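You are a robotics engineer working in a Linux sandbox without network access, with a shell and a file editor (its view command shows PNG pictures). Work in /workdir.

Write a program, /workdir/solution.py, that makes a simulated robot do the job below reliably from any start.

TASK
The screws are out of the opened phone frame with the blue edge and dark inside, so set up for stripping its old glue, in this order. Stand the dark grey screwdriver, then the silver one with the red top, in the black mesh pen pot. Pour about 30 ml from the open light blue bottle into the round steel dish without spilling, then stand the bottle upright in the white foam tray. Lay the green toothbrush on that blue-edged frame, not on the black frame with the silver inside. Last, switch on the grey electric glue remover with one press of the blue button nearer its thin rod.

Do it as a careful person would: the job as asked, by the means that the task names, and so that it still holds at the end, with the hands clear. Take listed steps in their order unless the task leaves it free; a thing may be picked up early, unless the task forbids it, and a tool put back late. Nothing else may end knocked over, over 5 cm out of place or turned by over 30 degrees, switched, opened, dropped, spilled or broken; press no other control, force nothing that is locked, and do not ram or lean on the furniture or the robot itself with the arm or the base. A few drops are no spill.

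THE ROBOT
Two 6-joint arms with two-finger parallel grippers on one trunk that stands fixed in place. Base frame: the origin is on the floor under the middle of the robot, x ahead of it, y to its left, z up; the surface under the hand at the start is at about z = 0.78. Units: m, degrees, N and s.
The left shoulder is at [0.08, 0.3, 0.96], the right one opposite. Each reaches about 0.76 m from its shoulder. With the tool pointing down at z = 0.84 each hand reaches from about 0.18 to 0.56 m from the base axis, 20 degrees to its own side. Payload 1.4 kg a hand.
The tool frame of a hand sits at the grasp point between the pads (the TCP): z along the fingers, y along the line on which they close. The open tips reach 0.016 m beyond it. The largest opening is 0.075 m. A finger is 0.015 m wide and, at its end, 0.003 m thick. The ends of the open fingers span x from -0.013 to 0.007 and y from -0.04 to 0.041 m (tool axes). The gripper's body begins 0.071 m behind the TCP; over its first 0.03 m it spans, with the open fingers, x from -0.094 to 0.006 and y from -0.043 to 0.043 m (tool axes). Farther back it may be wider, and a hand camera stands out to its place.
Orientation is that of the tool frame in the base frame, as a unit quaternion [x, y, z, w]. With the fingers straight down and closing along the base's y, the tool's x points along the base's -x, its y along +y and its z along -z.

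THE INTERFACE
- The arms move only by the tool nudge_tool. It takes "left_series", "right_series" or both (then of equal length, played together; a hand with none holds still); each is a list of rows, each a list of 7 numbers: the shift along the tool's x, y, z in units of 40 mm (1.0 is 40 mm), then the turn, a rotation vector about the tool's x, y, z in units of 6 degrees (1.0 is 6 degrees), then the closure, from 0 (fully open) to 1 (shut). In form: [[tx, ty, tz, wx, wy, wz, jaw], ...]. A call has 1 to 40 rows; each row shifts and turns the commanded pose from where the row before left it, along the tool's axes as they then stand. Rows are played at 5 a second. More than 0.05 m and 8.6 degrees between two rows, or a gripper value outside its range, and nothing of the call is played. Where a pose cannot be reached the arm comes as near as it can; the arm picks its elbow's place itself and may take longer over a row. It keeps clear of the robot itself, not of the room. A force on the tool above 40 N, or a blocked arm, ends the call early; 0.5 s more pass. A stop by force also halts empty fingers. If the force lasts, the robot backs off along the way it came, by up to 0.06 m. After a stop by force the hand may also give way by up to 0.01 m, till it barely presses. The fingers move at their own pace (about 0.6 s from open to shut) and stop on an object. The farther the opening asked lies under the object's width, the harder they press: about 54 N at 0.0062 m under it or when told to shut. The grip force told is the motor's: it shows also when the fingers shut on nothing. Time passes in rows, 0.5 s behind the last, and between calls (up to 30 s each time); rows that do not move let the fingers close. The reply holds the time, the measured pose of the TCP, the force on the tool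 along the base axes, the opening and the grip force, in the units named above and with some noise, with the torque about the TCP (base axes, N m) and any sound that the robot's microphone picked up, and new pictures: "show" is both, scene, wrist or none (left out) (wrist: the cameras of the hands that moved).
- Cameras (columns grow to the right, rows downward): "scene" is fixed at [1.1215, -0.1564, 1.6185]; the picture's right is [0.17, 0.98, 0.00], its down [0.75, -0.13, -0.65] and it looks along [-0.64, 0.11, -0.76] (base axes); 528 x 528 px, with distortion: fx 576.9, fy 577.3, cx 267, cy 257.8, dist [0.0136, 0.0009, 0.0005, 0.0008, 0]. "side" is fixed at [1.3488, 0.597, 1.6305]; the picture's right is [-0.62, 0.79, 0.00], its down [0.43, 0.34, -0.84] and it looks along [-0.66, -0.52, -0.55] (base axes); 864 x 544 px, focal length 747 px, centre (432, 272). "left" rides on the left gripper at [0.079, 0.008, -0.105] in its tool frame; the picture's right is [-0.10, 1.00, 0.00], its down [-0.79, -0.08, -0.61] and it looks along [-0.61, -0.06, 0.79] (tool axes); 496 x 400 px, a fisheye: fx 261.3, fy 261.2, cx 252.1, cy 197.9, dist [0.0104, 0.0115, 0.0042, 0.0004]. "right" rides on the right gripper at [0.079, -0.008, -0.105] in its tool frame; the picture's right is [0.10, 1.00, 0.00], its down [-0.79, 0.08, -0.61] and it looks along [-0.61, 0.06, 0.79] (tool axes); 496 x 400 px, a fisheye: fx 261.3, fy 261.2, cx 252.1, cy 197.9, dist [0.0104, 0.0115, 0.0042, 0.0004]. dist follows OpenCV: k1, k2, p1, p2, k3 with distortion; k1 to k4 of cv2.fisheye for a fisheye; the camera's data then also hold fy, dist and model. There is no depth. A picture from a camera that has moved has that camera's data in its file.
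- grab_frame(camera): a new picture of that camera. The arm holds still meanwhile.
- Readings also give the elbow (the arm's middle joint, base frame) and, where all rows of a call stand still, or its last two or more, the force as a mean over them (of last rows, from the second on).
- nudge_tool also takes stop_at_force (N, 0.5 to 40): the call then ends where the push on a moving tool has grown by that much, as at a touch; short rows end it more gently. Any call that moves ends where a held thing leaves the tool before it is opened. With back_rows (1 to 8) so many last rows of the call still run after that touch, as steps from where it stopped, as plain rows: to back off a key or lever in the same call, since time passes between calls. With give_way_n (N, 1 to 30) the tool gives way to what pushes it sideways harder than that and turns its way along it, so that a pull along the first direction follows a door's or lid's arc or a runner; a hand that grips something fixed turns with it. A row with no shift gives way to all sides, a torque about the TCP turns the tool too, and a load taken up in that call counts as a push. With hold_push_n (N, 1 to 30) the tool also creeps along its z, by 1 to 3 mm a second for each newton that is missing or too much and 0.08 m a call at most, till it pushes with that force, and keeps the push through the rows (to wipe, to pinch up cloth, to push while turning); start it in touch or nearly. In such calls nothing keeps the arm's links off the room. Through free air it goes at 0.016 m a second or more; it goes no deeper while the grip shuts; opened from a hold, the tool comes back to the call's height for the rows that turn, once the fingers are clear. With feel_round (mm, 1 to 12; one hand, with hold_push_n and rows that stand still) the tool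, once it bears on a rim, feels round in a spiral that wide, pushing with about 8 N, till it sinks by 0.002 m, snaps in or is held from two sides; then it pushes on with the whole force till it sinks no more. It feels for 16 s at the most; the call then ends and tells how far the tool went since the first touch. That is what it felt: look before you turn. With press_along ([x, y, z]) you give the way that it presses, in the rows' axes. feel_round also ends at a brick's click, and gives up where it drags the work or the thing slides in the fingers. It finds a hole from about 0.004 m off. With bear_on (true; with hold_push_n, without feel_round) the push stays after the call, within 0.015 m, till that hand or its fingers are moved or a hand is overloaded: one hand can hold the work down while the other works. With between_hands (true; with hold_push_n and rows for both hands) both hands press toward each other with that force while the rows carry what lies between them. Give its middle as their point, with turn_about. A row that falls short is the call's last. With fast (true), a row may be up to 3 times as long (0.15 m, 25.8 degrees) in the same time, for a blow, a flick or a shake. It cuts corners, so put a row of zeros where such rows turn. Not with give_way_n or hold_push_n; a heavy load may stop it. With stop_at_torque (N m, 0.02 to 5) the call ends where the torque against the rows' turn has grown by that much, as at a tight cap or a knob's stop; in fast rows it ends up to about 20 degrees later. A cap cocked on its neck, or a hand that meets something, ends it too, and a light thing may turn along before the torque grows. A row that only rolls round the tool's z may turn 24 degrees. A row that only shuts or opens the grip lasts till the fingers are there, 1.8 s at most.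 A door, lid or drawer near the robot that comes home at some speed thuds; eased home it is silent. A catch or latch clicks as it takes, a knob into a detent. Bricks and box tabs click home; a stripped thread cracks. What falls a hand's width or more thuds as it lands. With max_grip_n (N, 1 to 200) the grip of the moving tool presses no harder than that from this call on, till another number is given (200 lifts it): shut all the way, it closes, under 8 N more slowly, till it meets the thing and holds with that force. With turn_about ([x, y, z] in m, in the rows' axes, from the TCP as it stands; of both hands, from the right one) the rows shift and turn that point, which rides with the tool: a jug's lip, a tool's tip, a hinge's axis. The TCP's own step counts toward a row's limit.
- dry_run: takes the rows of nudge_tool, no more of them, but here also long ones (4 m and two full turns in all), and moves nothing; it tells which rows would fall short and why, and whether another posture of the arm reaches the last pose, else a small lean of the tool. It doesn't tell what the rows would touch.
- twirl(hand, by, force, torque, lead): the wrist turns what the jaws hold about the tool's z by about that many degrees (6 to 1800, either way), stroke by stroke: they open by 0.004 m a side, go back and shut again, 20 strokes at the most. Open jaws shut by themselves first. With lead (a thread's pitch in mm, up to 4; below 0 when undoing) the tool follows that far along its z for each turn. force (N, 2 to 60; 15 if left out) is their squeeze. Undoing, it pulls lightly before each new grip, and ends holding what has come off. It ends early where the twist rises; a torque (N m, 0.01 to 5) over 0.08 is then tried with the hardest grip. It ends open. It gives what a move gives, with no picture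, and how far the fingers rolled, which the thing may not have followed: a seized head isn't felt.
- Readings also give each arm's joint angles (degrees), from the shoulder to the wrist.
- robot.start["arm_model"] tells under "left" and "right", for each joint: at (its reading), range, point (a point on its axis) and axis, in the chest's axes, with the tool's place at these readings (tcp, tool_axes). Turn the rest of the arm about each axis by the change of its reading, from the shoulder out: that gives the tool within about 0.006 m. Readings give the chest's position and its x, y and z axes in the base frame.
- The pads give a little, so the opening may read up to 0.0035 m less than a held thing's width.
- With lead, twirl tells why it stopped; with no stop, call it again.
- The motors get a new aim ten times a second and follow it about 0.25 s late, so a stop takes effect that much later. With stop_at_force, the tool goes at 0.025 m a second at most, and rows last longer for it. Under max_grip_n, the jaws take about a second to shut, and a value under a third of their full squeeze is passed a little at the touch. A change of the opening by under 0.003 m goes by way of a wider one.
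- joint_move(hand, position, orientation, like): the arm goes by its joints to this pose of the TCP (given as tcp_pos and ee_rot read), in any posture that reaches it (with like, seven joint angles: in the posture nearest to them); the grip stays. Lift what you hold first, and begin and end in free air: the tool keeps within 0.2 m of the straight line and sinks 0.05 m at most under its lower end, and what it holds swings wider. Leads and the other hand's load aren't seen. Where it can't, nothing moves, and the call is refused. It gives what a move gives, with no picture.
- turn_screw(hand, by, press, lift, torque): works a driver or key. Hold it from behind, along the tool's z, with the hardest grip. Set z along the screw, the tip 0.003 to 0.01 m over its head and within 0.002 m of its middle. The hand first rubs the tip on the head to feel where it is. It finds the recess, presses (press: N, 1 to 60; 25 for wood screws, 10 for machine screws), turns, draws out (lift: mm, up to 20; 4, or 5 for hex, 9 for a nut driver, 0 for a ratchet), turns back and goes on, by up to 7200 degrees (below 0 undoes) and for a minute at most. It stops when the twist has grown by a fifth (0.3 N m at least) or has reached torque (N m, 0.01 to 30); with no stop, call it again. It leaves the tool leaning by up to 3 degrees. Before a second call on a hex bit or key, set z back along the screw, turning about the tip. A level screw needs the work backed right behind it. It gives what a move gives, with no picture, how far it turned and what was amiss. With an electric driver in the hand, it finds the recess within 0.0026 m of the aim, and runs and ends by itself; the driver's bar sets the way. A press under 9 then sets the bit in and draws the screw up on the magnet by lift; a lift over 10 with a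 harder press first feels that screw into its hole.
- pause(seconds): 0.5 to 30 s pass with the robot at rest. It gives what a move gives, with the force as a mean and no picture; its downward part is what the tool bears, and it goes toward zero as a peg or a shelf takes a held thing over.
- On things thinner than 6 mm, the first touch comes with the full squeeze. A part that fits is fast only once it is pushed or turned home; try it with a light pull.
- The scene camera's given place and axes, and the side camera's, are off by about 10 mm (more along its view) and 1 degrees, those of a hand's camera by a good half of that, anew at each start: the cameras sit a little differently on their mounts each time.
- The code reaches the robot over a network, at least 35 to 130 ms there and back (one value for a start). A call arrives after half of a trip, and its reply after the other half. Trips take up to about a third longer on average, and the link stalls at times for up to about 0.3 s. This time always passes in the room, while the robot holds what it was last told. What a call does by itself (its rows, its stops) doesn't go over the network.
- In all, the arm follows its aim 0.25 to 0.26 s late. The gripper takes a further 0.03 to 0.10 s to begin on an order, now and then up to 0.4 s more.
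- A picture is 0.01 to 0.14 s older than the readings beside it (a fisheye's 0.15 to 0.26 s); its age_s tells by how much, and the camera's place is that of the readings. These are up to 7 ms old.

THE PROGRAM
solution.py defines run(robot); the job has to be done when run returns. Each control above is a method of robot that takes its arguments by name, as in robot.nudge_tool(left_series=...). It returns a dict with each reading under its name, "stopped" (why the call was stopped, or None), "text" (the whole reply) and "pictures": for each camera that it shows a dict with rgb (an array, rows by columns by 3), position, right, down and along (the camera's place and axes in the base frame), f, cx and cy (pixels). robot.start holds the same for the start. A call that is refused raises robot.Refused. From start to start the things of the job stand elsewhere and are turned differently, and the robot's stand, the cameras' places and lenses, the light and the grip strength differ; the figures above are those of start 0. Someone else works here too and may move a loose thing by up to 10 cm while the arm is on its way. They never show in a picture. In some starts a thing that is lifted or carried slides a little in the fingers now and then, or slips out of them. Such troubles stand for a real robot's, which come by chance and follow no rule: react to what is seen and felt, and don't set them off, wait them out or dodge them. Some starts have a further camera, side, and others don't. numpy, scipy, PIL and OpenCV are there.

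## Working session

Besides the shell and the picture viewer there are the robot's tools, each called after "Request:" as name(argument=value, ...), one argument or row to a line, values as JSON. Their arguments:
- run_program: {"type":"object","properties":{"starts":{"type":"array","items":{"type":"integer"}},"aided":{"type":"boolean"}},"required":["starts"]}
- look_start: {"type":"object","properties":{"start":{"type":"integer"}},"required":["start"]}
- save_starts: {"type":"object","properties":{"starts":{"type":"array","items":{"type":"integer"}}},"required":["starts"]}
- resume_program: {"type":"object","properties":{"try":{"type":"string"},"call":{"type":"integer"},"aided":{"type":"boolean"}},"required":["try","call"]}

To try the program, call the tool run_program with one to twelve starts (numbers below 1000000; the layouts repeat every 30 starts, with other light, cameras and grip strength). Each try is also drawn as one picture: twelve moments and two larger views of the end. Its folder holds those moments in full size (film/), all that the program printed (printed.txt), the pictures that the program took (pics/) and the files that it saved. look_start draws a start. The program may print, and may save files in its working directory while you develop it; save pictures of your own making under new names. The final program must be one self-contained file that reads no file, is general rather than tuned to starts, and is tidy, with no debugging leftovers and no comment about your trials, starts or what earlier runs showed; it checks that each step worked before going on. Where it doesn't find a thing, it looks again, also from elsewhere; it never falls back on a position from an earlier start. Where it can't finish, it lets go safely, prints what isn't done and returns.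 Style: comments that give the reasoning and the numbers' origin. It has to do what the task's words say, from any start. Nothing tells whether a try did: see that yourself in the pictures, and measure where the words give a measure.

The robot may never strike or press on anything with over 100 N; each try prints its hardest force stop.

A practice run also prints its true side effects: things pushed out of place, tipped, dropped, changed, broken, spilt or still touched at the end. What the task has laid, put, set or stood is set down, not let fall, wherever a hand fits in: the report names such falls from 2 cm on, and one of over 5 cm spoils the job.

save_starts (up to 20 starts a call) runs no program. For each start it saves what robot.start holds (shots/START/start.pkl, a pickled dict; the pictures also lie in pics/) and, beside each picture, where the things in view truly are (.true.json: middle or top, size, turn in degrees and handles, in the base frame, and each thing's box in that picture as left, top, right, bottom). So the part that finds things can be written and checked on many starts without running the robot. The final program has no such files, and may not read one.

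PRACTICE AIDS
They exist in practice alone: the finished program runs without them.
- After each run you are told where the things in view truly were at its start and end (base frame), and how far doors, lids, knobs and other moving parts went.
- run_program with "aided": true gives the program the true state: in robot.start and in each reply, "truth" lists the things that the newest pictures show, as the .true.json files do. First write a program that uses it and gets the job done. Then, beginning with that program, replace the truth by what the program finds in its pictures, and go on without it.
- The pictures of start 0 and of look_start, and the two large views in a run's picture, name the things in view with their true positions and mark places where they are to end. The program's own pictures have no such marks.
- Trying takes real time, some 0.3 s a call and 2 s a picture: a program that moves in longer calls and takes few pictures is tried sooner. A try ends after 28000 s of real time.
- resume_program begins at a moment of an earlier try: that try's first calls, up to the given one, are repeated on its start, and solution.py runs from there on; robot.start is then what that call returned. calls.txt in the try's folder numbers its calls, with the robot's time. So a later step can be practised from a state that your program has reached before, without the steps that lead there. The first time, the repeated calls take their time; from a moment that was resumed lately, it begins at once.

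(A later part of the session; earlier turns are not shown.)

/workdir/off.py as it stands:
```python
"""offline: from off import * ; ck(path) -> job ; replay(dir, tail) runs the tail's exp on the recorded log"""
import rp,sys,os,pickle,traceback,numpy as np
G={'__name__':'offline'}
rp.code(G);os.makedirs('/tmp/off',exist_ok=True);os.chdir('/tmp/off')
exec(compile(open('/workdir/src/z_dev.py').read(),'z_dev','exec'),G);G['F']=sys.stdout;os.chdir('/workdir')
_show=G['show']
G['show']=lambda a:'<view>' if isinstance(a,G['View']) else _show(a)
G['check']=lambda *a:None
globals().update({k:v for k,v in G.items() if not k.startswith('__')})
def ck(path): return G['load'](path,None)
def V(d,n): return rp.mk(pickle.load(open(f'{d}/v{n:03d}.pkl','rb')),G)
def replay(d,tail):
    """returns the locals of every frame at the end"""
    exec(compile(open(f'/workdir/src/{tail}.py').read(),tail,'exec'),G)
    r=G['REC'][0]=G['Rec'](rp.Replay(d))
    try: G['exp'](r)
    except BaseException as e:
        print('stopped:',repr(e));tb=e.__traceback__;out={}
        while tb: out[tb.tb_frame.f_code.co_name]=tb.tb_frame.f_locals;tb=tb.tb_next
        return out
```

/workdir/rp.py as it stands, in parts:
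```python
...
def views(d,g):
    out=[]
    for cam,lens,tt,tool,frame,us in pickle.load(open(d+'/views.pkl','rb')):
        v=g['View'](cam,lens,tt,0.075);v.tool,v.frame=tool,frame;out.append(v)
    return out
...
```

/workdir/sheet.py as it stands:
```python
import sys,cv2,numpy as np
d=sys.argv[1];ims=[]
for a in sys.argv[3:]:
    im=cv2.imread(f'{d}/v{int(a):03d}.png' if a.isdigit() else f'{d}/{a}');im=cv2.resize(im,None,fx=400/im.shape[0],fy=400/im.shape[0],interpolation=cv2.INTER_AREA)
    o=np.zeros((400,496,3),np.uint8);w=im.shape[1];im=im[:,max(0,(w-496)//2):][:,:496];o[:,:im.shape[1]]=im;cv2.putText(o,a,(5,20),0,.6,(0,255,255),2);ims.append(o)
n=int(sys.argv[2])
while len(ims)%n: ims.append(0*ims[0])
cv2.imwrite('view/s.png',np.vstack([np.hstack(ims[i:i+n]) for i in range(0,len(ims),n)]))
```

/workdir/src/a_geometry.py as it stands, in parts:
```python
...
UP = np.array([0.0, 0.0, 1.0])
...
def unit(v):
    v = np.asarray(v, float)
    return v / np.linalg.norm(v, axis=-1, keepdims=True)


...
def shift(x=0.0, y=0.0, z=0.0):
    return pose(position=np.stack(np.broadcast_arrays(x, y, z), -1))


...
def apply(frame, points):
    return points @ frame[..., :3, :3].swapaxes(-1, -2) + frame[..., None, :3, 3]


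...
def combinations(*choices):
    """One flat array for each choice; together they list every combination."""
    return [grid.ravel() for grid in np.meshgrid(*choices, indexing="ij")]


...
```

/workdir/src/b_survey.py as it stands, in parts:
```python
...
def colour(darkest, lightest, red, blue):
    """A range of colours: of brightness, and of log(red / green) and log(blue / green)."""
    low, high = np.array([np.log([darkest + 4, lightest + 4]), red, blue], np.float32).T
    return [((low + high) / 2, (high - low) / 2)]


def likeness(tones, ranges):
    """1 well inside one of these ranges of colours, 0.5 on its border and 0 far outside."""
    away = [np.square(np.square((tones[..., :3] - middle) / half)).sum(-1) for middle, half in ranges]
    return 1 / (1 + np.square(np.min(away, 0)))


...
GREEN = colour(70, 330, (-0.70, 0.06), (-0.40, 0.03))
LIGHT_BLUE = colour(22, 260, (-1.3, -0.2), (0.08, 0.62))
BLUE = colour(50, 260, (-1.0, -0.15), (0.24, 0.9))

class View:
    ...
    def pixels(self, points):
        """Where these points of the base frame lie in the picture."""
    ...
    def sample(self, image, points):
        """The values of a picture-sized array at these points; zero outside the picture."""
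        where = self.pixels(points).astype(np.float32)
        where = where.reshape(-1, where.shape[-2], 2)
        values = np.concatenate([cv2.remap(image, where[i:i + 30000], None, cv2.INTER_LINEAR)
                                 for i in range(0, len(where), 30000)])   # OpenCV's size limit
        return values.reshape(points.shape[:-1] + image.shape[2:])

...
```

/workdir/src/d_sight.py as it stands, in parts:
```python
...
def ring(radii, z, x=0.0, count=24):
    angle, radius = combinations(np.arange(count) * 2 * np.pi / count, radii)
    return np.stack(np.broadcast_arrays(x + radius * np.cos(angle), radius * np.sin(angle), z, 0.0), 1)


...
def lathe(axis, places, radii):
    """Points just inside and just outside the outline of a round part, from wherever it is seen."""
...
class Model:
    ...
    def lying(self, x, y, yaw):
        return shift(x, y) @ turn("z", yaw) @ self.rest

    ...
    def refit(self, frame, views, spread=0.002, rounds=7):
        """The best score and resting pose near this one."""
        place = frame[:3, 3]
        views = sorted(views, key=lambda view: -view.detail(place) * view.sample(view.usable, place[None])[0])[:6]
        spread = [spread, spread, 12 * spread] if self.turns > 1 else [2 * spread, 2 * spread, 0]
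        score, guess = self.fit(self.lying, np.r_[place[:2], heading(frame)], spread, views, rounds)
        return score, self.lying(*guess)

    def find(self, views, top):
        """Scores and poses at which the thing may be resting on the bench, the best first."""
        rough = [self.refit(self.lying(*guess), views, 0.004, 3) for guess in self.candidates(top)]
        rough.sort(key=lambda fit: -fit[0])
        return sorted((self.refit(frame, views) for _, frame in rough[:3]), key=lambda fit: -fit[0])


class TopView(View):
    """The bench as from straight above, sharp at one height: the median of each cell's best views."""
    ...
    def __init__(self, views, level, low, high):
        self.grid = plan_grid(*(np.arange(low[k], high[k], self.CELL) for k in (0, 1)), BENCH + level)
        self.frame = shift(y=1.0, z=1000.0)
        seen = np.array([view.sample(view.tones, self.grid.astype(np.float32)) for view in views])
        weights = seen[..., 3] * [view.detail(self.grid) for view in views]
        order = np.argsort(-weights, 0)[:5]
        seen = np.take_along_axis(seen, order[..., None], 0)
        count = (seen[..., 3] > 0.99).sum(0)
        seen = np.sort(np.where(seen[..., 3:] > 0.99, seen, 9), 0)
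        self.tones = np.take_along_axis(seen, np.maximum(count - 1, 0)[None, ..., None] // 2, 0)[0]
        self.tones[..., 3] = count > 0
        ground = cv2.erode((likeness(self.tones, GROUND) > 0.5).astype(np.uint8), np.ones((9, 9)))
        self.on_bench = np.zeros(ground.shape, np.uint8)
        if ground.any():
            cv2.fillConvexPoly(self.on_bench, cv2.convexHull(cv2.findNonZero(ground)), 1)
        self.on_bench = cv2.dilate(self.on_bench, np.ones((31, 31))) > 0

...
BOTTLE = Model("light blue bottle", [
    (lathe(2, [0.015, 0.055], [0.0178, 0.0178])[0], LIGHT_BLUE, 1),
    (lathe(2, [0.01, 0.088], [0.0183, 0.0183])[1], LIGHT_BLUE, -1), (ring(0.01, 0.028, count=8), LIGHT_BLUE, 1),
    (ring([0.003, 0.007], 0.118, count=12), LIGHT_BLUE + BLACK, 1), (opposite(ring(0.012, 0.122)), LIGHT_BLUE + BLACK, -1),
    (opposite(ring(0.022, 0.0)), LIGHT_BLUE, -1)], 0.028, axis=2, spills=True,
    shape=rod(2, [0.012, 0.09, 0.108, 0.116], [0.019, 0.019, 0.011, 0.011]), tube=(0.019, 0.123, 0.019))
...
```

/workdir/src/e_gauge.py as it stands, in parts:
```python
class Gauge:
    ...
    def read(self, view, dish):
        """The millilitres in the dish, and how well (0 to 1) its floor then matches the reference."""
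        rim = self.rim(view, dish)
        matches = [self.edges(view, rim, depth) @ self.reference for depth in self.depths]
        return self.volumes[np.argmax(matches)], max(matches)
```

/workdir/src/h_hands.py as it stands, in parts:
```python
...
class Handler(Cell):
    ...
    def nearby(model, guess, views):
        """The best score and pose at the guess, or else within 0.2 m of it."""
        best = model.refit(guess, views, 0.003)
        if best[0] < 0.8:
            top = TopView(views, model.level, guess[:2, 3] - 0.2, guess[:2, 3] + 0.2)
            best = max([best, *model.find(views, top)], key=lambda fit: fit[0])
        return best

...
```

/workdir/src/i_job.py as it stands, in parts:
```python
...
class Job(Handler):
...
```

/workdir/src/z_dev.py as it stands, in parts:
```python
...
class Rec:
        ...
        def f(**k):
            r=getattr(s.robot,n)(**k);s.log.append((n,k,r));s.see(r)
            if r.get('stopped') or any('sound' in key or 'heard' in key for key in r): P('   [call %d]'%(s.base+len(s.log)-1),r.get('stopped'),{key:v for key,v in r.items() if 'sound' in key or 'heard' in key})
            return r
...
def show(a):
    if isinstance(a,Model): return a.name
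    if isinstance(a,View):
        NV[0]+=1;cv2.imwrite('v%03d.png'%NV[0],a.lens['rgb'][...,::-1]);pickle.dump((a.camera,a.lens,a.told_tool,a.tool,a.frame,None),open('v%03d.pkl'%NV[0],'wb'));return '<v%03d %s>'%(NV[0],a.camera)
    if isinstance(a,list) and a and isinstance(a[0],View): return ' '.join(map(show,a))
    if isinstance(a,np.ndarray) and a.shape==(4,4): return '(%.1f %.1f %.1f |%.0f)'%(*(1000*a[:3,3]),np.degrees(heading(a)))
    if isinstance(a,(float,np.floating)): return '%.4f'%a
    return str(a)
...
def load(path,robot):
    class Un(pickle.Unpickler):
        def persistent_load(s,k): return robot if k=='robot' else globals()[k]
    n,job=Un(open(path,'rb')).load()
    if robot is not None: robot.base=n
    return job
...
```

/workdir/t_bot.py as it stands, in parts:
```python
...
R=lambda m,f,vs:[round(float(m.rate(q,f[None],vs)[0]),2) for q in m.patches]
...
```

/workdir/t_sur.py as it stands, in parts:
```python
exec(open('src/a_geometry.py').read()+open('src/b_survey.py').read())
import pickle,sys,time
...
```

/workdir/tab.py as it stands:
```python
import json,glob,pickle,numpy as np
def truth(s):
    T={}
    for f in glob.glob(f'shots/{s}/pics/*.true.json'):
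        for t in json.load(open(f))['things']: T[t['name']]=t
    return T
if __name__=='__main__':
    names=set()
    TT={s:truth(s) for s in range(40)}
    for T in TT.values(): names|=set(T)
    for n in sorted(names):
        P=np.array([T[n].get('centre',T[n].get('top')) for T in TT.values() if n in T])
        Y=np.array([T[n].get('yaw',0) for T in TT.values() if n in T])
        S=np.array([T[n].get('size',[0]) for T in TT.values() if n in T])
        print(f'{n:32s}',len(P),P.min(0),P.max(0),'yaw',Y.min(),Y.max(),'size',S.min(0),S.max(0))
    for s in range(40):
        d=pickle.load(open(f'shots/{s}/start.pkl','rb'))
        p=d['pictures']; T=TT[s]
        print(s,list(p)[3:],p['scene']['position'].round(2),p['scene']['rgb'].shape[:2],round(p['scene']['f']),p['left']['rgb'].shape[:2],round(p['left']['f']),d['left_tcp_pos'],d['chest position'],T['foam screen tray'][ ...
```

View /workdir/runs/021_start5/film.png

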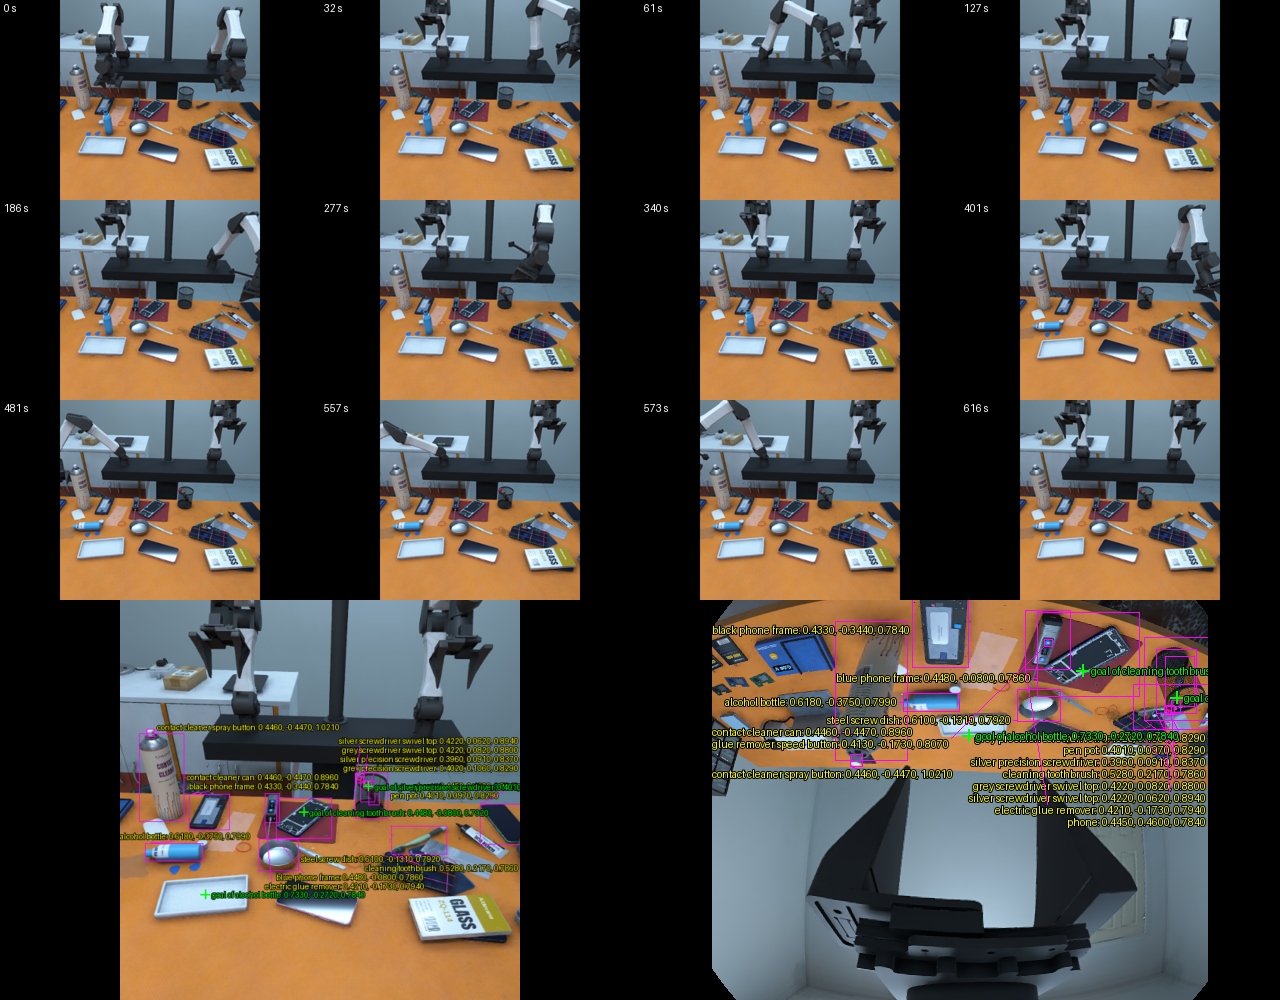

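```bash
cd /workdir && python3 - <<'EOF'
import pickle,numpy as np
L=pickle.load(open('runs/021_start5/log.pkl','rb'))
for i in range(156,166):
    n,k,r=L[i-131]
    b=[t for t in r.get('truth',[]) or [] if t['name']=='alcohol bottle']
    print(i,n,{a:(len(v) if isinstance(v,list) else v) for a,v in k.items()},r.get('time'),r.get('right_tcp_pos'),r.get('right_grip_width'),r.get('right_grip_force'),r.get('right_ft_force'),b and (b[0]['centre'],b[0].get('tilt'),b[0].get('yaw')))
print(L[158-131][2]['text'])
EOF
python3 sheet.py runs/021_start5 3 5 6 7 8 9 10
```

```text
156 nudge_tool {'right_series': 1} 330.1 [0.6382, -0.2687, 0.8543] 0.0749 0.2 [-2.7, -1.0, 0.7] ([0.637, -0.267, 0.841], 0, 0.0)
157 nudge_tool {'right_series': 1} 331.9 [0.6399, -0.2682, 0.8538] 0.0359 51.3 [-1.2, -0.7, 1.7] ([0.638, -0.268, 0.842], 0, 0.0)
158 nudge_tool {'right_series': 7} 334.7 [0.6379, -0.2694, 0.9193] 0.0 40.2 [-0.1, 0.6, -0.5] ([0.629, -0.259, 0.841], 0, 12.0)
159 joint_move {'hand': 'right', 'position': 3, 'orientation': 4, 'like': 7} 335.5 [0.6379, -0.2697, 0.9193] 0.0 39.6 [-0.7, -0.3, 0.6] ([0.629, -0.259, 0.841], 0, 12.0)
160 nudge_tool {'right_series': 18} 339.7 [0.2663, -0.3026, 1.1116] 0.0 39.7 [0.2, -1.0, 1.8] ([0.629, -0.259, 0.841], 0, 12.0)
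161 grab_frame {'camera': 'scene'} None None None None None ([0.629, -0.259, 0.841], 0, 12.0)
162 grab_frame {'camera': 'side'} None None None None None ([0.629, -0.259, 0.841], 0, 12.0)
163 nudge_tool {'right_series': 12} 343.6 [0.3889, -0.2425, 0.9023] 0.0 39.4 [-0.6, -3.4, 1.6] ([0.629, -0.259, 0.841], 0, 12.0)
164 nudge_tool {'right_series': 1, 'show': 'wrist'} 344.4 [0.3888, -0.2425, 0.9022] 0.0 39.3 [0.0, -1.3, 2.9] ([0.629, -0.259, 0.841], 0, 12.0)
165 nudge_tool {'right_series': 1} 345.4 [0.3888, -0.2427, 0.9024] 0.0101 0.0 [0.6, -1.3, 2.4] ([0.629, -0.259, 0.841], 0, 12.0)
time: 334.7
left_tcp_pos: [0.2759, 0.2939, 1.1142]
left_ee_rot: [0.014, 0.95, -0.009, 0.313]
left_ft_force: [-0.2, -0.7, -0.1]
left_ft_torque: [0.01, 0.0, 0.01]
left_grip_width: 0.0749
left_grip_force: 0.1
left_joint angles: [1.1, -27.4, 0.0, 97.7, 73.3, 89.2, -0.4]
left_elbow: [-0.0421, 0.3018, 1.1939]
right_tcp_pos: [0.6379, -0.2694, 0.9193]
right_ee_rot: [-0.2, 0.854, 0.121, 0.465]
right_ft_force: [-0.1, 0.6, -0.5]
right_ft_torque: [-0.01, 0.02, 0.02]
right_grip_width: 0.0
right_grip_force: 40.2
right_joint angles: [-3.0, 36.7, 0.0, 85.9, 4.0, 64.4, -16.4]
right_elbow: [0.2381, -0.3091, 1.1718]
right joints allow a turn about the tool's z of: [130.0, -100.0]
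chest position: [0.0001, -0.0, 0.96]
chest axes: [[1.0, 0.0, 0.0], [0.0, 1.0, 0.0], [0.0, 0.0, 1.0]]
stopped in row 7 (right hand): the held thing left the tool; the commanded pose is now the measured one
```

View /workdir/view/s.png

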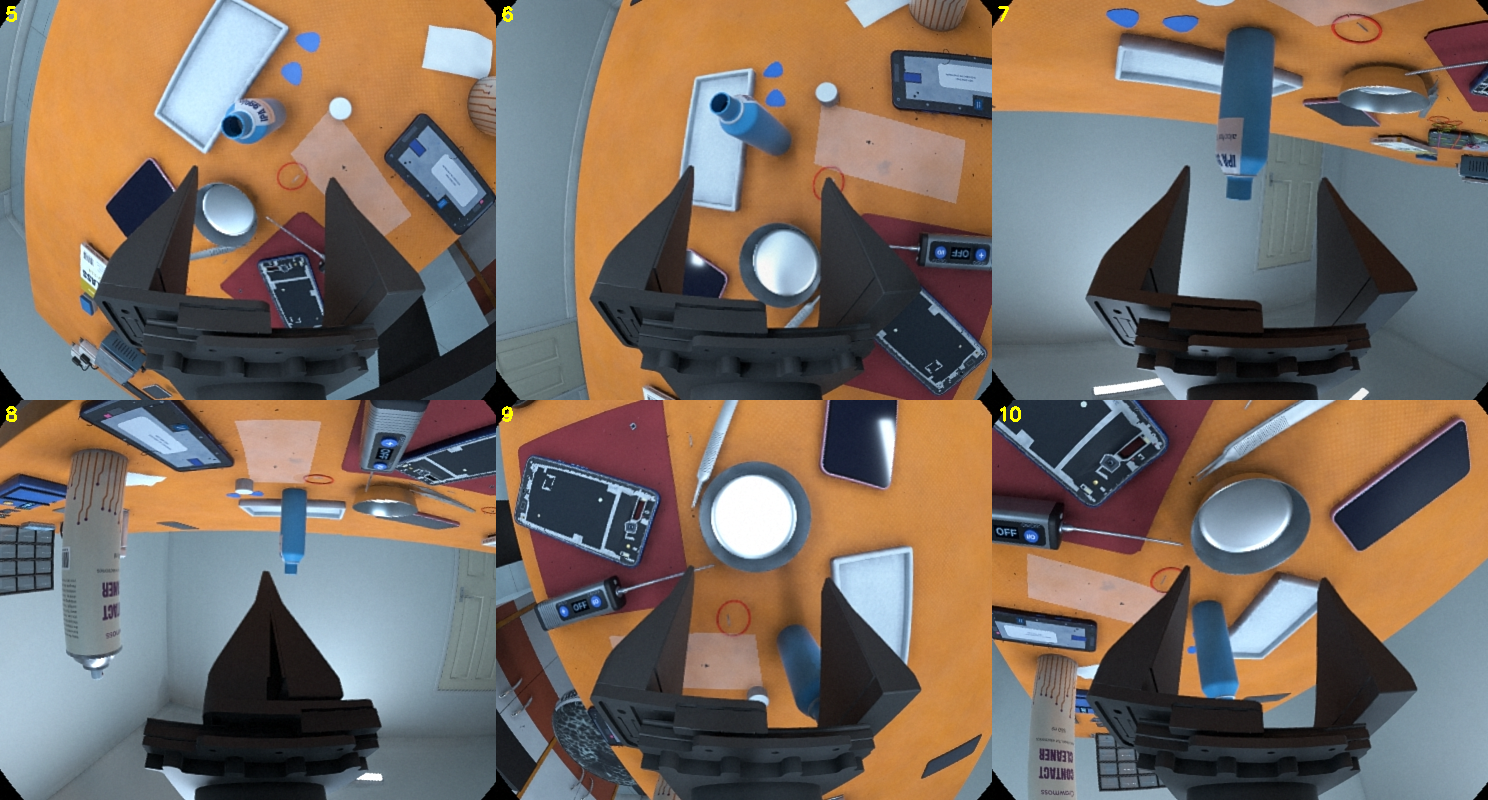

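```bash
cd /workdir && python3 sheet.py runs/021_start5 3 23 24 38 39 40 41; cat t_bot.py
```

```text
from off import *
import tab,time
R=lambda m,f,vs:[round(float(m.rate(q,f[None],vs)[0]),2) for q in m.patches]
d='runs/020_start5'
for ns in ((43,44),(52,53),(59,60),(66,67),(43,),(44,),(52,),(53,),(45,),(54,),(61,),(68,),(45,54,61,68)):
    vs=[V(d,n) for n in ns];s,f=BOTTLE.refit(BOTTLE.lying(.641,-.2545,0),vs,.003);print(ns,round(s,2),show(f),R(BOTTLE,f,vs))
sets=[(s,rp.views(f'runs/012_start{s}',G)) for s in(0,9,23)]+[(s,rp.views(f'runs/010_start{s}',G)) for s in(13,19)]+[(5,ck(d+'/ck_2.pkl').survey.views),(0,ck('runs/013_start0/ck_stand_grey_driver.pkl').survey.views)]
for s,vs in sets:
    top=TopView(vs,.028,*Job.EXTENT);r=BOTTLE.find(vs,top);print(s,tab.truth(s)['alcohol bottle']['centre'],[(round(a,2),show(f)) for a,f in r],R(BOTTLE,r[0][1],vs))
    r=BOTTLE.find(vs[:1],TopView(vs[:1],.028,*Job.EXTENT));print('   scene only',[(round(a,2),show(f)) for a,f in r])
for s in (0,9,23):
    cl=[v for n,v in rp.close(f'runs/012_start{s}',G) if 'bottle' in n];c=tab.truth(s)['alcohol bottle']['centre']
    a,f=Handler.nearby(BOTTLE,BOTTLE.lying(c[0]+.008,c[1]+.01,0),cl);print(s,round(a,2),show(f),R(BOTTLE,f,cl))
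```

View /workdir/view/s.png

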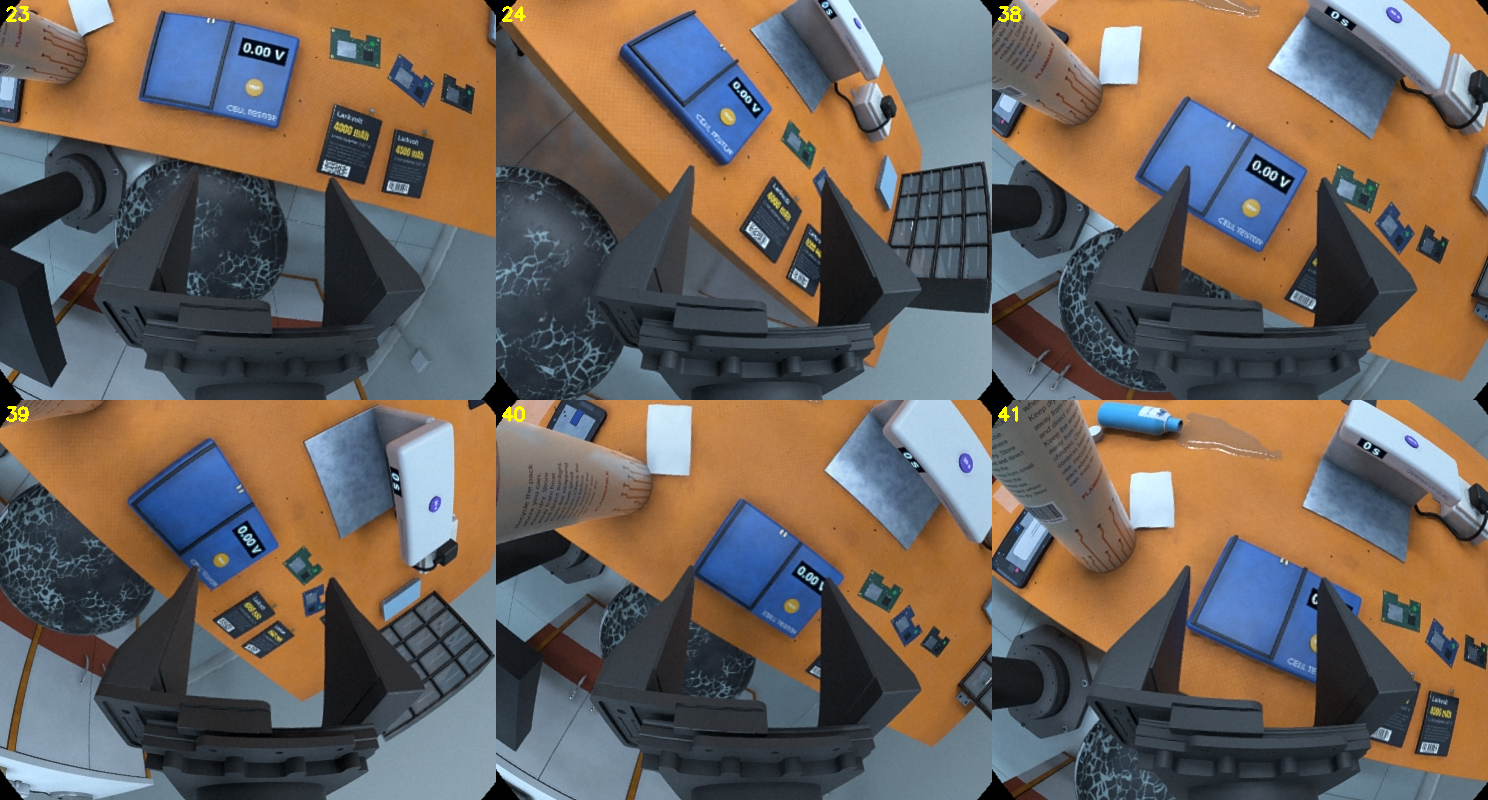

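```bash
cd /workdir && cat > t_bcol.py <<'EOF'
from off import *
import tab
d='runs/020_start5'
sets=[(s,rp.views(f'runs/012_start{s}',G)) for s in(0,9,23)]+[(s,rp.views(f'runs/010_start{s}',G)) for s in(13,19)]+[(5,ck(d+'/ck_2.pkl').survey.views)]
print([n for n in tab.truth(5)])
for s,vs in sets:
    top=TopView(vs,.028,*Job.EXTENT);f=BOTTLE.find(vs,top)[0][1];T=tab.truth(s)
    off=f[:3,3]-np.array(T['alcohol bottle']['centre']);off[2]=0
    tester=[t for n,t in T.items() if 'tester' in n]
    for v in vs:
        p=f[:3,3]+np.array([[0,0,z] for z in np.linspace(.02,.05,6)])
        side=unit(np.cross(UP,f[:3,3]-v.eye));p=np.vstack([p+side*a for a in (-.011,0,.011)])
        t=v.sample(v.tones,p.astype(np.float32));o=''
        if t[:,3].min()>.9 and np.median(t[:,1])<-.1: o+='bottle %s %s'%(np.percentile(t[:,:3],15,axis=0).round(2),np.percentile(t[:,:3],85,axis=0).round(2))
        if tester:
            c=np.array(tester[0].get('centre',tester[0].get('top')))+off
            t=v.sample(v.tones,(c+np.random.uniform(-.035,.035,(60,3))*[1,1,0]).astype(np.float32))
            if t[:,3].min()>.9: o+='  tester %s'%(np.median(t[:,:3],axis=0).round(2))
        if o and (v.camera in('scene','side') or np.random.random()<.45): print(s,v.camera,o)
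EOF
python3 t_bcol.py
```

```text
['grey precision screwdriver', 'pen pot', 'silver precision screwdriver', 'alcohol bottle', 'steel screw dish', 'foam screen tray', 'cleaning toothbrush', 'blue phone frame', 'glue remover power button', 'black phone frame', 'glue remover speed button', 'contact cleaner can', 'electric glue remover', 'peeled screen film', 'screen glue tube', 'grey screwdriver swivel top']
0 scene bottle [ 4.62 -0.67  0.31] [ 4.72 -0.48  0.33]
0 side bottle [ 4.42 -0.7   0.37] [ 4.64 -0.59  0.39]
0 right bottle [ 4.53 -0.62  0.29] [ 4.57 -0.51  0.34]
9 scene bottle [ 4.52 -0.58  0.28] [ 4.67 -0.41  0.31]
9 side bottle [ 4.58 -0.66  0.31] [ 4.63 -0.54  0.36]
9 left bottle [ 4.43 -0.64  0.29] [ 4.54 -0.43  0.36]
9 right bottle [ 4.43 -0.74  0.24] [ 4.58 -0.51  0.35]
9 right bottle [ 4.46 -0.73  0.32] [ 4.56 -0.6   0.35]
9 right bottle [ 4.52 -0.68  0.34] [ 4.58 -0.61  0.37]
23 scene bottle [ 4.52 -0.55  0.09] [ 4.73 -0.06  0.3 ]
23 side bottle [ 4.62 -0.66  0.32] [ 4.65 -0.51  0.36]
13 scene bottle [ 4.62 -0.75  0.33] [ 4.67 -0.59  0.34]
13 side bottle [ 4.64 -0.78  0.37] [ 4.71 -0.66  0.38]
13 left bottle [ 4.44 -0.64  0.3 ] [ 4.53 -0.48  0.33]
13 left bottle [ 4.41 -0.69  0.29] [ 4.52 -0.55  0.33]
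13 right bottle [ 4.37 -0.52  0.19] [ 4.46 -0.34  0.29]
19 scene bottle [ 4.67 -0.64  0.29] [ 4.77 -0.44  0.32]
19 side bottle [ 4.44 -0.63  0.3 ] [ 4.66 -0.43  0.33]
19 left bottle [ 4.37 -0.57  0.26] [ 4.48 -0.45  0.31]
19 left bottle [ 4.29 -0.66  0.3 ] [ 4.47 -0.46  0.35]
19 left bottle [ 4.34 -0.67  0.3 ] [ 4.44 -0.57  0.34]
19 right bottle [ 4.42 -0.67  0.29] [ 4.52 -0.53  0.35]
5 scene bottle [ 4.53 -0.77  0.32] [ 4.63 -0.61  0.35]
5 side bottle [ 4.53 -0.69  0.2 ] [ 4.85 -0.18  0.36]
5 right bottle [ 4.44 -0.64  0.24] [ 4.54 -0.5   0.32]
```

```bash
cd /workdir && cat > t_bcol.py <<'EOF'
from off import *
d='runs/021_start5'
for n,(u,v) in ((23,(180,55)),(24,(180,60)),(38,(190,150)),(39,(185,85)),(40,(245,150)),(41,(240,190)),(7,(255,70)),(5,(262,125)),(6,(275,140))):
    w=V(d,n);t=w.tones[v-8:v+8,u-8:u+8,:3].reshape(-1,3);print(n,np.percentile(t,10,axis=0).round(2),np.percentile(t,90,axis=0).round(2))
# whole-bottle colour statistics in the hover picture
for dd,n in ((d,7),('runs/020_start5',45),('runs/020_start5',54),('runs/020_start5',43),('runs/020_start5',44)):
    w=V(dd,n);m=(w.tones[...,1]<-.3)&(w.tones[...,2]>.1)&(w.usable>0)&(w.tones[...,0]>3)
    lab,k=ndimage.label(m);big=lab==np.bincount(lab.ravel())[1:].argmax()+1
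    print(n,big.sum(),[np.percentile(w.tones[big][:,:3],p,axis=0).round(2) for p in (3,50,97)])
EOF
python3 t_bcol.py
```

```text
23 [ 4.97 -0.4   0.43] [ 5.02 -0.38  0.44]
24 [ 4.84 -0.45  0.45] [ 4.88 -0.43  0.47]
38 [ 4.96 -0.4   0.38] [ 5.   -0.36  0.42]
39 [ 4.65 -0.59  0.55] [ 4.72 -0.52  0.57]
40 [ 4.7  -0.59  0.49] [ 4.78 -0.5   0.54]
41 [ 4.91 -0.38  0.39] [ 4.96 -0.36  0.4 ]
7 [ 4.28 -0.57  0.26] [ 4.32 -0.5   0.28]
5 [ 4.5  -0.88  0.11] [ 5.11 -0.03  0.38]
6 [ 4.38 -0.45  0.26] [ 4.49 -0.25  0.34]
7 5304 [array([ 4.11, -0.84,  0.23], dtype=float32), array([ 4.29, -0.54,  0.28], dtype=float32), array([ 4.67, -0.34,  0.37], dtype=float32)]
45 4672 [array([ 4.13, -0.84,  0.21], dtype=float32), array([ 4.35, -0.53,  0.27], dtype=float32), array([ 4.75, -0.33,  0.36], dtype=float32)]
54 6449 [array([ 4.08, -0.86,  0.22], dtype=float32), array([ 4.21, -0.54,  0.26], dtype=float32), array([ 4.66, -0.35,  0.37], dtype=float32)]
43 1552 [array([ 3.17, -1.63,  0.23], dtype=float32), array([ 4.76, -0.72,  0.37], dtype=float32), array([ 5.13, -0.33,  0.6 ], dtype=float32)]
44 2384 [array([ 4.04, -0.92,  0.28], dtype=float32), array([ 4.38, -0.59,  0.36], dtype=float32), array([ 4.62, -0.33,  0.41], dtype=float32)]
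```

```bash
cd /workdir && python3 - <<'EOF'
import re
s=open('src/b_survey.py').read()
s=s.replace("LIGHT_BLUE = colour(22, 260, (-1.3, -0.2), (0.08, 0.62))\n",
"LIGHT_BLUE = (colour(22, 260, (-0.75, -0.17), (0.06, 0.39)) + colour(22, 260, (-1.1, -0.44), (0.12, 0.48))\n"
"              + colour(8, 200, (-2.0, -0.75), (0.2, 0.7)))   # greener than other blue things, at any depth of shade\n")
open('src/b_survey.py','w').write(s)
EOF
cat >> t_bot.py <<'EOF'
d='runs/021_start5'
for ns,(x,y) in (((5,6),(.642,-.254)),((7,),(.642,-.254)),((23,24),(.434,-.688)),((36,37),(.526,-.813)),((38,39),(.5,-.813)),((40,41),(.49,-.573)),((13,14),(.619,-.318)),((15,16),(.619,-.318)),((51,52),(.43,-.615))):
    vs=[V(d,n) for n in ns];a,f=Handler.nearby(BOTTLE,BOTTLE.lying(x,y,0),vs);print(ns,round(a,2),show(f),R(BOTTLE,f,vs))
EOF
python3 t_bot.py
```

```text
(43, 44) 0.91 (639.5 -250.8 780.0 |0) [0.88, 0.91, 0.81, 0.97, 0.92, 0.99]
(52, 53) 0.82 (639.7 -252.8 780.0 |0) [0.55, 0.89, 0.92, 0.95, 0.79, 0.97]
(59, 60) 0.94 (643.2 -252.0 780.0 |0) [0.92, 0.88, 0.97, 0.97, 0.91, 0.99]
(66, 67) 0.9 (640.2 -255.2 780.0 |0) [0.71, 0.91, 0.98, 0.95, 0.95, 0.98]
(43,) 0.86 (644.0 -254.6 780.0 |0) [0.82, 0.85, 0.96, 0.99, 0.72, 0.87]
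(44,) 0.95 (639.6 -250.7 780.0 |0) [0.89, 0.91, 0.98, 0.98, 0.96, 0.99]
(52,) 0.86 (640.8 -252.5 780.0 |0) [0.87, 0.7, 0.97, 0.95, 0.86, 0.88]
(53,) 0.83 (637.2 -251.0 780.0 |0) [0.63, 0.93, 0.91, 0.87, 0.79, 0.97]
(45,) 0.97 (641.7 -255.0 780.0 |0) [0.99, 0.95, 0.99, 0.99, 0.92, 0.99]
(54,) 0.95 (639.5 -247.7 780.0 |0) [0.99, 0.92, 0.99, 0.99, 0.85, 0.99]
(61,) 0.94 (643.1 -249.9 780.0 |0) [0.99, 0.88, 0.99, 0.99, 0.85, 0.99]
(68,) 0.95 (641.9 -250.0 780.0 |0) [0.98, 0.88, 0.99, 0.99, 0.87, 0.99]
(45, 54, 61, 68) 0.92 (642.9 -250.5 780.0 |0) [0.94, 0.86, 1.0, 0.98, 0.87, 0.91]
0 [0.619, -0.291, 0.841] [(np.float64(0.93), '(628.4 -274.0 780.0 |0)'), (np.float64(0.93), '(627.3 -274.3 780.0 |0)'), (np.float64(0.58), '(449.6 -132.4 780.0 |0)')] [0.84, 0.94, 0.99, 0.92, 0.88, 1.0]
   scene only [(np.float64(0.7), '(551.7 421.3 780.0 |0)'), (np.float64(0.7), '(561.7 416.5 780.0 |0)'), (np.float64(0.69), '(540.0 426.5 780.0 |0)')]
9 [0.589, -0.369, 0.841] [(np.float64(0.91), '(574.4 -381.4 780.0 |0)'), (np.float64(0.91), '(574.5 -381.4 780.0 |0)'), (np.float64(0.9), '(569.9 -381.6 780.0 |0)')] [0.78, 0.96, 0.99, 0.94, 0.82, 0.99]
   scene only [(np.float64(0.86), '(574.3 -383.4 780.0 |0)'), (np.float64(0.83), '(579.2 -366.7 780.0 |0)'), (np.float64(0.73), '(681.6 262.0 780.0 |0)')]
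23 [0.595, -0.338, 0.841] [(np.float64(0.9), '(577.7 -343.1 780.0 |0)'), (np.float64(0.9), '(577.7 -343.1 780.0 |0)'), (np.float64(0.62), '(544.3 612.5 780.0 |0)')] [0.7, 0.98, 0.94, 0.89, 0.95, 0.99]
   scene only [(np.float64(0.81), '(580.5 -339.2 780.0 |0)'), (np.float64(0.65), '(655.1 495.3 780.0 |0)'), (np.float64(0.64), '(653.1 511.8 780.0 |0)')]
13 [0.585, -0.217, 0.841] [(np.float64(0.94), '(585.7 -216.5 780.0 |0)'), (np.float64(0.63), '(713.4 436.0 780.0 |0)'), (np.float64(0.63), '(714.9 434.9 780.0 |0)')] [0.81, 0.94, 0.99, 0.93, 0.96, 1.0]
   scene only [(np.float64(0.76), '(445.6 -304.8 780.0 |0)'), (np.float64(0.65), '(554.9 488.2 780.0 |0)'), (np.float64(0.64), '(616.3 499.7 780.0 |0)')]
19 [0.633, -0.207, 0.841] [(np.float64(0.87), '(622.0 -202.4 780.0 |0)'), (np.float64(0.84), '(615.6 -203.6 780.0 |0)'), (np.float64(0.6), '(448.2 -656.7 780.0 |0)')] [0.8, 0.91, 0.82, 0.94, 0.8, 0.99]
   scene only [(np.float64(0.88), '(618.4 -201.3 780.0 |0)'), (np.float64(0.74), '(767.3 375.3 780.0 |0)'), (np.float64(0.69), '(407.9 -30.8 780.0 |0)')]
5 [0.637, -0.267, 0.841] [(np.float64(0.89), '(639.0 -254.7 780.0 |0)'), (np.float64(0.6), '(443.0 -95.4 780.0 |0)'), (np.float64(0.55), '(458.5 -101.5 780.0 |0)')] [0.86, 0.92, 0.99, 0.92, 0.72, 1.0]
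   scene only [(np.float64(0.79), '(665.3 -247.0 780.0 |0)'), (np.float64(0.68), '(485.8 -82.9 780.0 |0)'), (np.float64(0.67), '(510.6 -79.2 780.0 |0)')]
0 [0.619, -0.291, 0.841] [(np.float64(0.93), '(627.8 -274.3 780.0 |0)'), (np.float64(0.58), '(561.6 616.9 780.0 |0)'), (np.float64(0.54), '(558.2 167.8 780.0 |0)')] [0.82, 0.93, 0.99, 0.93, 0.9, 1.0]
   scene only [(np.float64(0.7), '(552.4 421.6 780.0 |0)'), (np.float64(0.7), '(562.8 416.6 780.0 |0)'), (np.float64(0.69), '(541.2 426.5 780.0 |0)')]
0 0.9 (633.4 -272.9 780.0 |0) [0.72, 0.9, 0.96, 0.93, 0.96, 0.97]
9 0.89 (575.0 -377.7 780.0 |0) [0.82, 0.9, 0.83, 0.9, 0.94, 0.97]
23 0.86 (583.8 -335.0 780.0 |0) [0.7, 0.88, 0.96, 0.88, 0.8, 0.98]
(5, 6) 0.79 (641.2 -248.9 780.0 |0) [0.61, 0.93, 0.62, 0.93, 0.82, 0.97]
(7,) 0.95 (641.8 -254.9 780.0 |0) [0.99, 0.92, 0.99, 0.99, 0.82, 0.99]
(23, 24) 0.69 (417.3 -784.4 780.0 |0) [0.53, 0.7, 0.62, 0.73, 0.75, 0.93]
(36, 37) 0.68 (525.2 -812.0 780.0 |0) [0.36, 0.92, 0.64, 0.71, 0.95, 0.91]
(38, 39) 0.78 (500.9 -813.2 780.0 |0) [0.5, 0.8, 0.9, 0.85, 0.95, 0.85]
(40, 41) 0.65 (612.8 -417.7 780.0 |0) [0.53, 0.74, 0.95, 0.5, 0.5, 0.98]
(13, 14) 0.83 (620.4 -318.8 780.0 |0) [0.81, 0.95, 0.99, 0.54, 0.93, 0.97]
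(15, 16) 0.77 (616.8 -317.1 780.0 |0) [0.76, 0.77, 0.95, 0.51, 0.85, 0.94]
(51, 52) 0.7 (599.2 -620.9 780.0 |0) [0.83, 0.33, 0.83, 0.87, 0.8, 0.97]
```

```bash
cd /workdir && python3 - <<'EOF'
s=open('src/d_sight.py').read()
s=s.replace("self.frame = shift(y=1.0, z=1000.0)","self.frame = shift(x=2.0, z=1000.0)   # a hair toward the scene camera, so that outlines agree with it")
s=s.replace("""    (lathe(2, [0.015, 0.055], [0.0178, 0.0178])[0], LIGHT_BLUE, 1),
    (lathe(2, [0.01, 0.088], [0.0183, 0.0183])[1], LIGHT_BLUE, -1), (ring(0.01, 0.028, count=8), LIGHT_BLUE, 1),
""","""    (np.stack(combinations(0.0, 0.0, np.linspace(0.008, 0.048, 9), [-0.016, 0.016]), 1), LIGHT_BLUE, 1),
    (lathe(2, [0.01, 0.088], [0.0183, 0.0183])[1], LIGHT_BLUE, -1), (ring(0.01, 0.016, count=8), LIGHT_BLUE, 1),
""")
open('src/d_sight.py','w').write(s)
EOF
python3 t_bot.py | sed 's/np.float64//g; s/ 780.0 |0//g'
```

```text
(43, 44) 0.9 (641.5 -248.7) [0.89, 0.88, 0.8, 0.96, 0.94, 0.99]
(52, 53) 0.8 (645.4 -254.5) [0.56, 0.78, 0.93, 0.88, 0.85, 0.97]
(59, 60) 0.92 (644.0 -252.5) [0.85, 0.87, 0.96, 0.96, 0.91, 0.99]
(66, 67) 0.93 (642.9 -251.2) [0.82, 0.93, 0.99, 0.97, 0.95, 0.98]
(43,) 0.86 (644.7 -254.8) [0.84, 0.83, 0.94, 0.98, 0.73, 0.87]
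(44,) 0.95 (640.9 -249.3) [0.91, 0.9, 0.98, 0.96, 0.96, 0.99]
(52,) 0.83 (642.3 -252.1) [0.88, 0.7, 0.74, 0.97, 0.85, 0.88]
(53,) 0.78 (645.8 -254.3) [0.47, 0.83, 0.86, 0.96, 0.84, 0.96]
(45,) 0.97 (641.7 -254.9) [0.99, 0.95, 0.99, 0.99, 0.92, 0.99]
(54,) 0.95 (641.1 -249.5) [0.99, 0.91, 0.99, 0.99, 0.84, 0.99]
(61,) 0.94 (643.4 -250.2) [0.97, 0.88, 0.99, 0.99, 0.84, 0.99]
(68,) 0.95 (642.2 -250.2) [0.97, 0.88, 0.99, 0.99, 0.87, 0.99]
(45, 54, 61, 68) 0.91 (643.0 -250.6) [0.88, 0.86, 1.0, 0.98, 0.87, 0.91]
0 [0.619, -0.291, 0.841] [((0.9), '(628.0 -274.2)'), ((0.9), '(627.9 -274.2)'), ((0.56), '(560.9 173.3)')] [0.68, 0.94, 0.99, 0.93, 0.87, 1.0]
   scene only [((0.83), '(626.3 -274.0)'), ((0.69), '(552.4 425.8)'), ((0.68), '(555.8 423.4)')]
9 [0.589, -0.369, 0.841] [((0.88), '(574.9 -381.0)'), ((0.88), '(574.9 -381.0)'), ((0.68), '(569.7 444.2)')] [0.65, 0.96, 0.99, 0.94, 0.81, 0.99]
   scene only [((0.83), '(569.6 -385.5)'), ((0.71), '(680.4 262.2)'), ((0.67), '(485.0 -132.1)')]
23 [0.595, -0.338, 0.841] [((0.84), '(575.7 -342.3)'), ((0.84), '(575.6 -342.2)'), ((0.57), '(622.6 -584.9)')] [0.56, 0.96, 0.92, 0.84, 0.95, 0.99]
   scene only [((0.67), '(485.8 -66.5)'), ((0.63), '(566.6 515.0)'), ((0.62), '(645.7 523.2)')]
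13 [0.585, -0.217, 0.841] [((0.89), '(585.7 -216.2)'), ((0.89), '(585.3 -216.2)'), ((0.89), '(585.6 -216.2)')] [0.65, 0.94, 0.99, 0.93, 0.96, 1.0]
   scene only [((0.9), '(581.9 -216.0)'), ((0.9), '(581.9 -216.0)'), ((0.63), '(559.7 501.8)')]
19 [0.633, -0.207, 0.841] [((0.84), '(620.2 -201.4)'), ((0.84), '(620.2 -201.4)'), ((0.57), '(399.4 -863.4)')] [0.7, 0.9, 0.82, 0.95, 0.76, 0.99]
   scene only [((0.82), '(618.4 -201.1)'), ((0.66), '(766.9 373.9)'), ((0.63), '(571.6 475.3)')]
5 [0.637, -0.267, 0.841] [((0.87), '(639.5 -254.6)'), ((0.87), '(639.5 -254.6)'), ((0.87), '(639.5 -254.6)')] [0.73, 0.92, 0.99, 0.92, 0.72, 1.0]
   scene only [((0.75), '(649.7 -246.9)'), ((0.73), '(644.4 -247.4)'), ((0.71), '(607.3 -266.4)')]
0 [0.619, -0.291, 0.841] [((0.91), '(628.4 -274.1)'), ((0.91), '(628.3 -274.1)'), ((0.91), '(628.3 -274.1)')] [0.7, 0.94, 0.99, 0.93, 0.9, 1.0]
   scene only [((0.79), '(627.4 -274.8)'), ((0.69), '(553.4 426.0)'), ((0.69), '(555.9 424.5)')]
0 0.92 (633.6 -272.8) [0.86, 0.9, 0.93, 0.93, 0.96, 0.97]
9 0.85 (575.3 -376.7) [0.7, 0.89, 0.83, 0.83, 0.94, 0.97]
23 0.94 (577.9 -347.4) [0.85, 0.96, 0.94, 0.95, 0.96, 0.98]
(5, 6) 0.73 (645.0 -253.2) [0.58, 0.81, 0.5, 0.96, 0.79, 0.97]
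(7,) 0.95 (641.8 -254.9) [0.99, 0.92, 0.99, 0.99, 0.82, 0.99]
(23, 24) 0.71 (609.4 -634.8) [0.74, 0.72, 0.8, 0.73, 0.5, 0.9]
(36, 37) 0.64 (608.3 -690.6) [0.5, 0.63, 0.62, 0.47, 0.95, 0.9]
(38, 39) 0.7 (700.1 -965.3) [0.66, 0.56, 0.82, 0.57, 0.75, 0.98]
(40, 41) 0.66 (614.8 -628.1) [0.68, 0.54, 0.58, 0.55, 0.83, 0.98]
(13, 14) 0.84 (619.2 -318.3) [0.87, 0.98, 0.99, 0.52, 0.94, 0.98]
(15, 16) 0.77 (618.1 -318.6) [0.82, 0.78, 0.95, 0.51, 0.82, 0.87]
(51, 52) 0.65 (422.1 -767.4) [0.35, 0.79, 0.77, 0.55, 0.85, 0.98]
```

```bash
cd /workdir && cat > t_bv.py <<'EOF'
from off import *
out=[]
for d,n,f in (('runs/021_start5',5,(.642,-.252)),('runs/021_start5',6,(.642,-.252)),('runs/020_start5',53,(.642,-.252)),('runs/020_start5',67,(.642,-.252))):
    v=V(d,n);s,fr=BOTTLE.refit(BOTTLE.lying(*f,0),[v],.003)
    c=v.pixels(fr[:3,3][None]+.06*UP)[0].astype(int);x0,y0=max(c[0]-60,0),max(c[1]-60,0)
    rgb=cv2.resize(v.lens['rgb'][y0:y0+120,x0:x0+120,::-1],None,fx=3,fy=3,interpolation=cv2.INTER_CUBIC)
    L=cv2.resize((255*likeness(v.tones,LIGHT_BLUE))[y0:y0+120,x0:x0+120].astype(np.uint8),None,fx=3,fy=3);L=np.dstack([L]*3).copy()
    for k,col in ((0,(0,200,0)),(1,(0,0,255)),(2,(255,0,0))):
        p=BOTTLE.patches[k][0];ce=apply(fr,p[:,:3]);ac=unit(np.cross(UP,fr[:3,3]-v.eye))
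        for u in v.pixels(ce+p[:,3:]*ac): cv2.circle(L,(int(3*(u[0]-x0)+1),int(3*(u[1]-y0)+1)),1,col,-1)
    out.append(np.vstack([rgb,L]));print(n,s,np.degrees(np.arccos(unit(v.eye-fr[:3,3])[2])))
cv2.imwrite('view/s.png',np.hstack(out))
EOF
python3 t_bv.py
```

```text
5 0.6554941554462989 14.568989750069647
6 0.8382080987483478 25.64390135398263
53 0.7792053982532021 27.239575516963978
67 0.934229780492856 33.736507100602104
```

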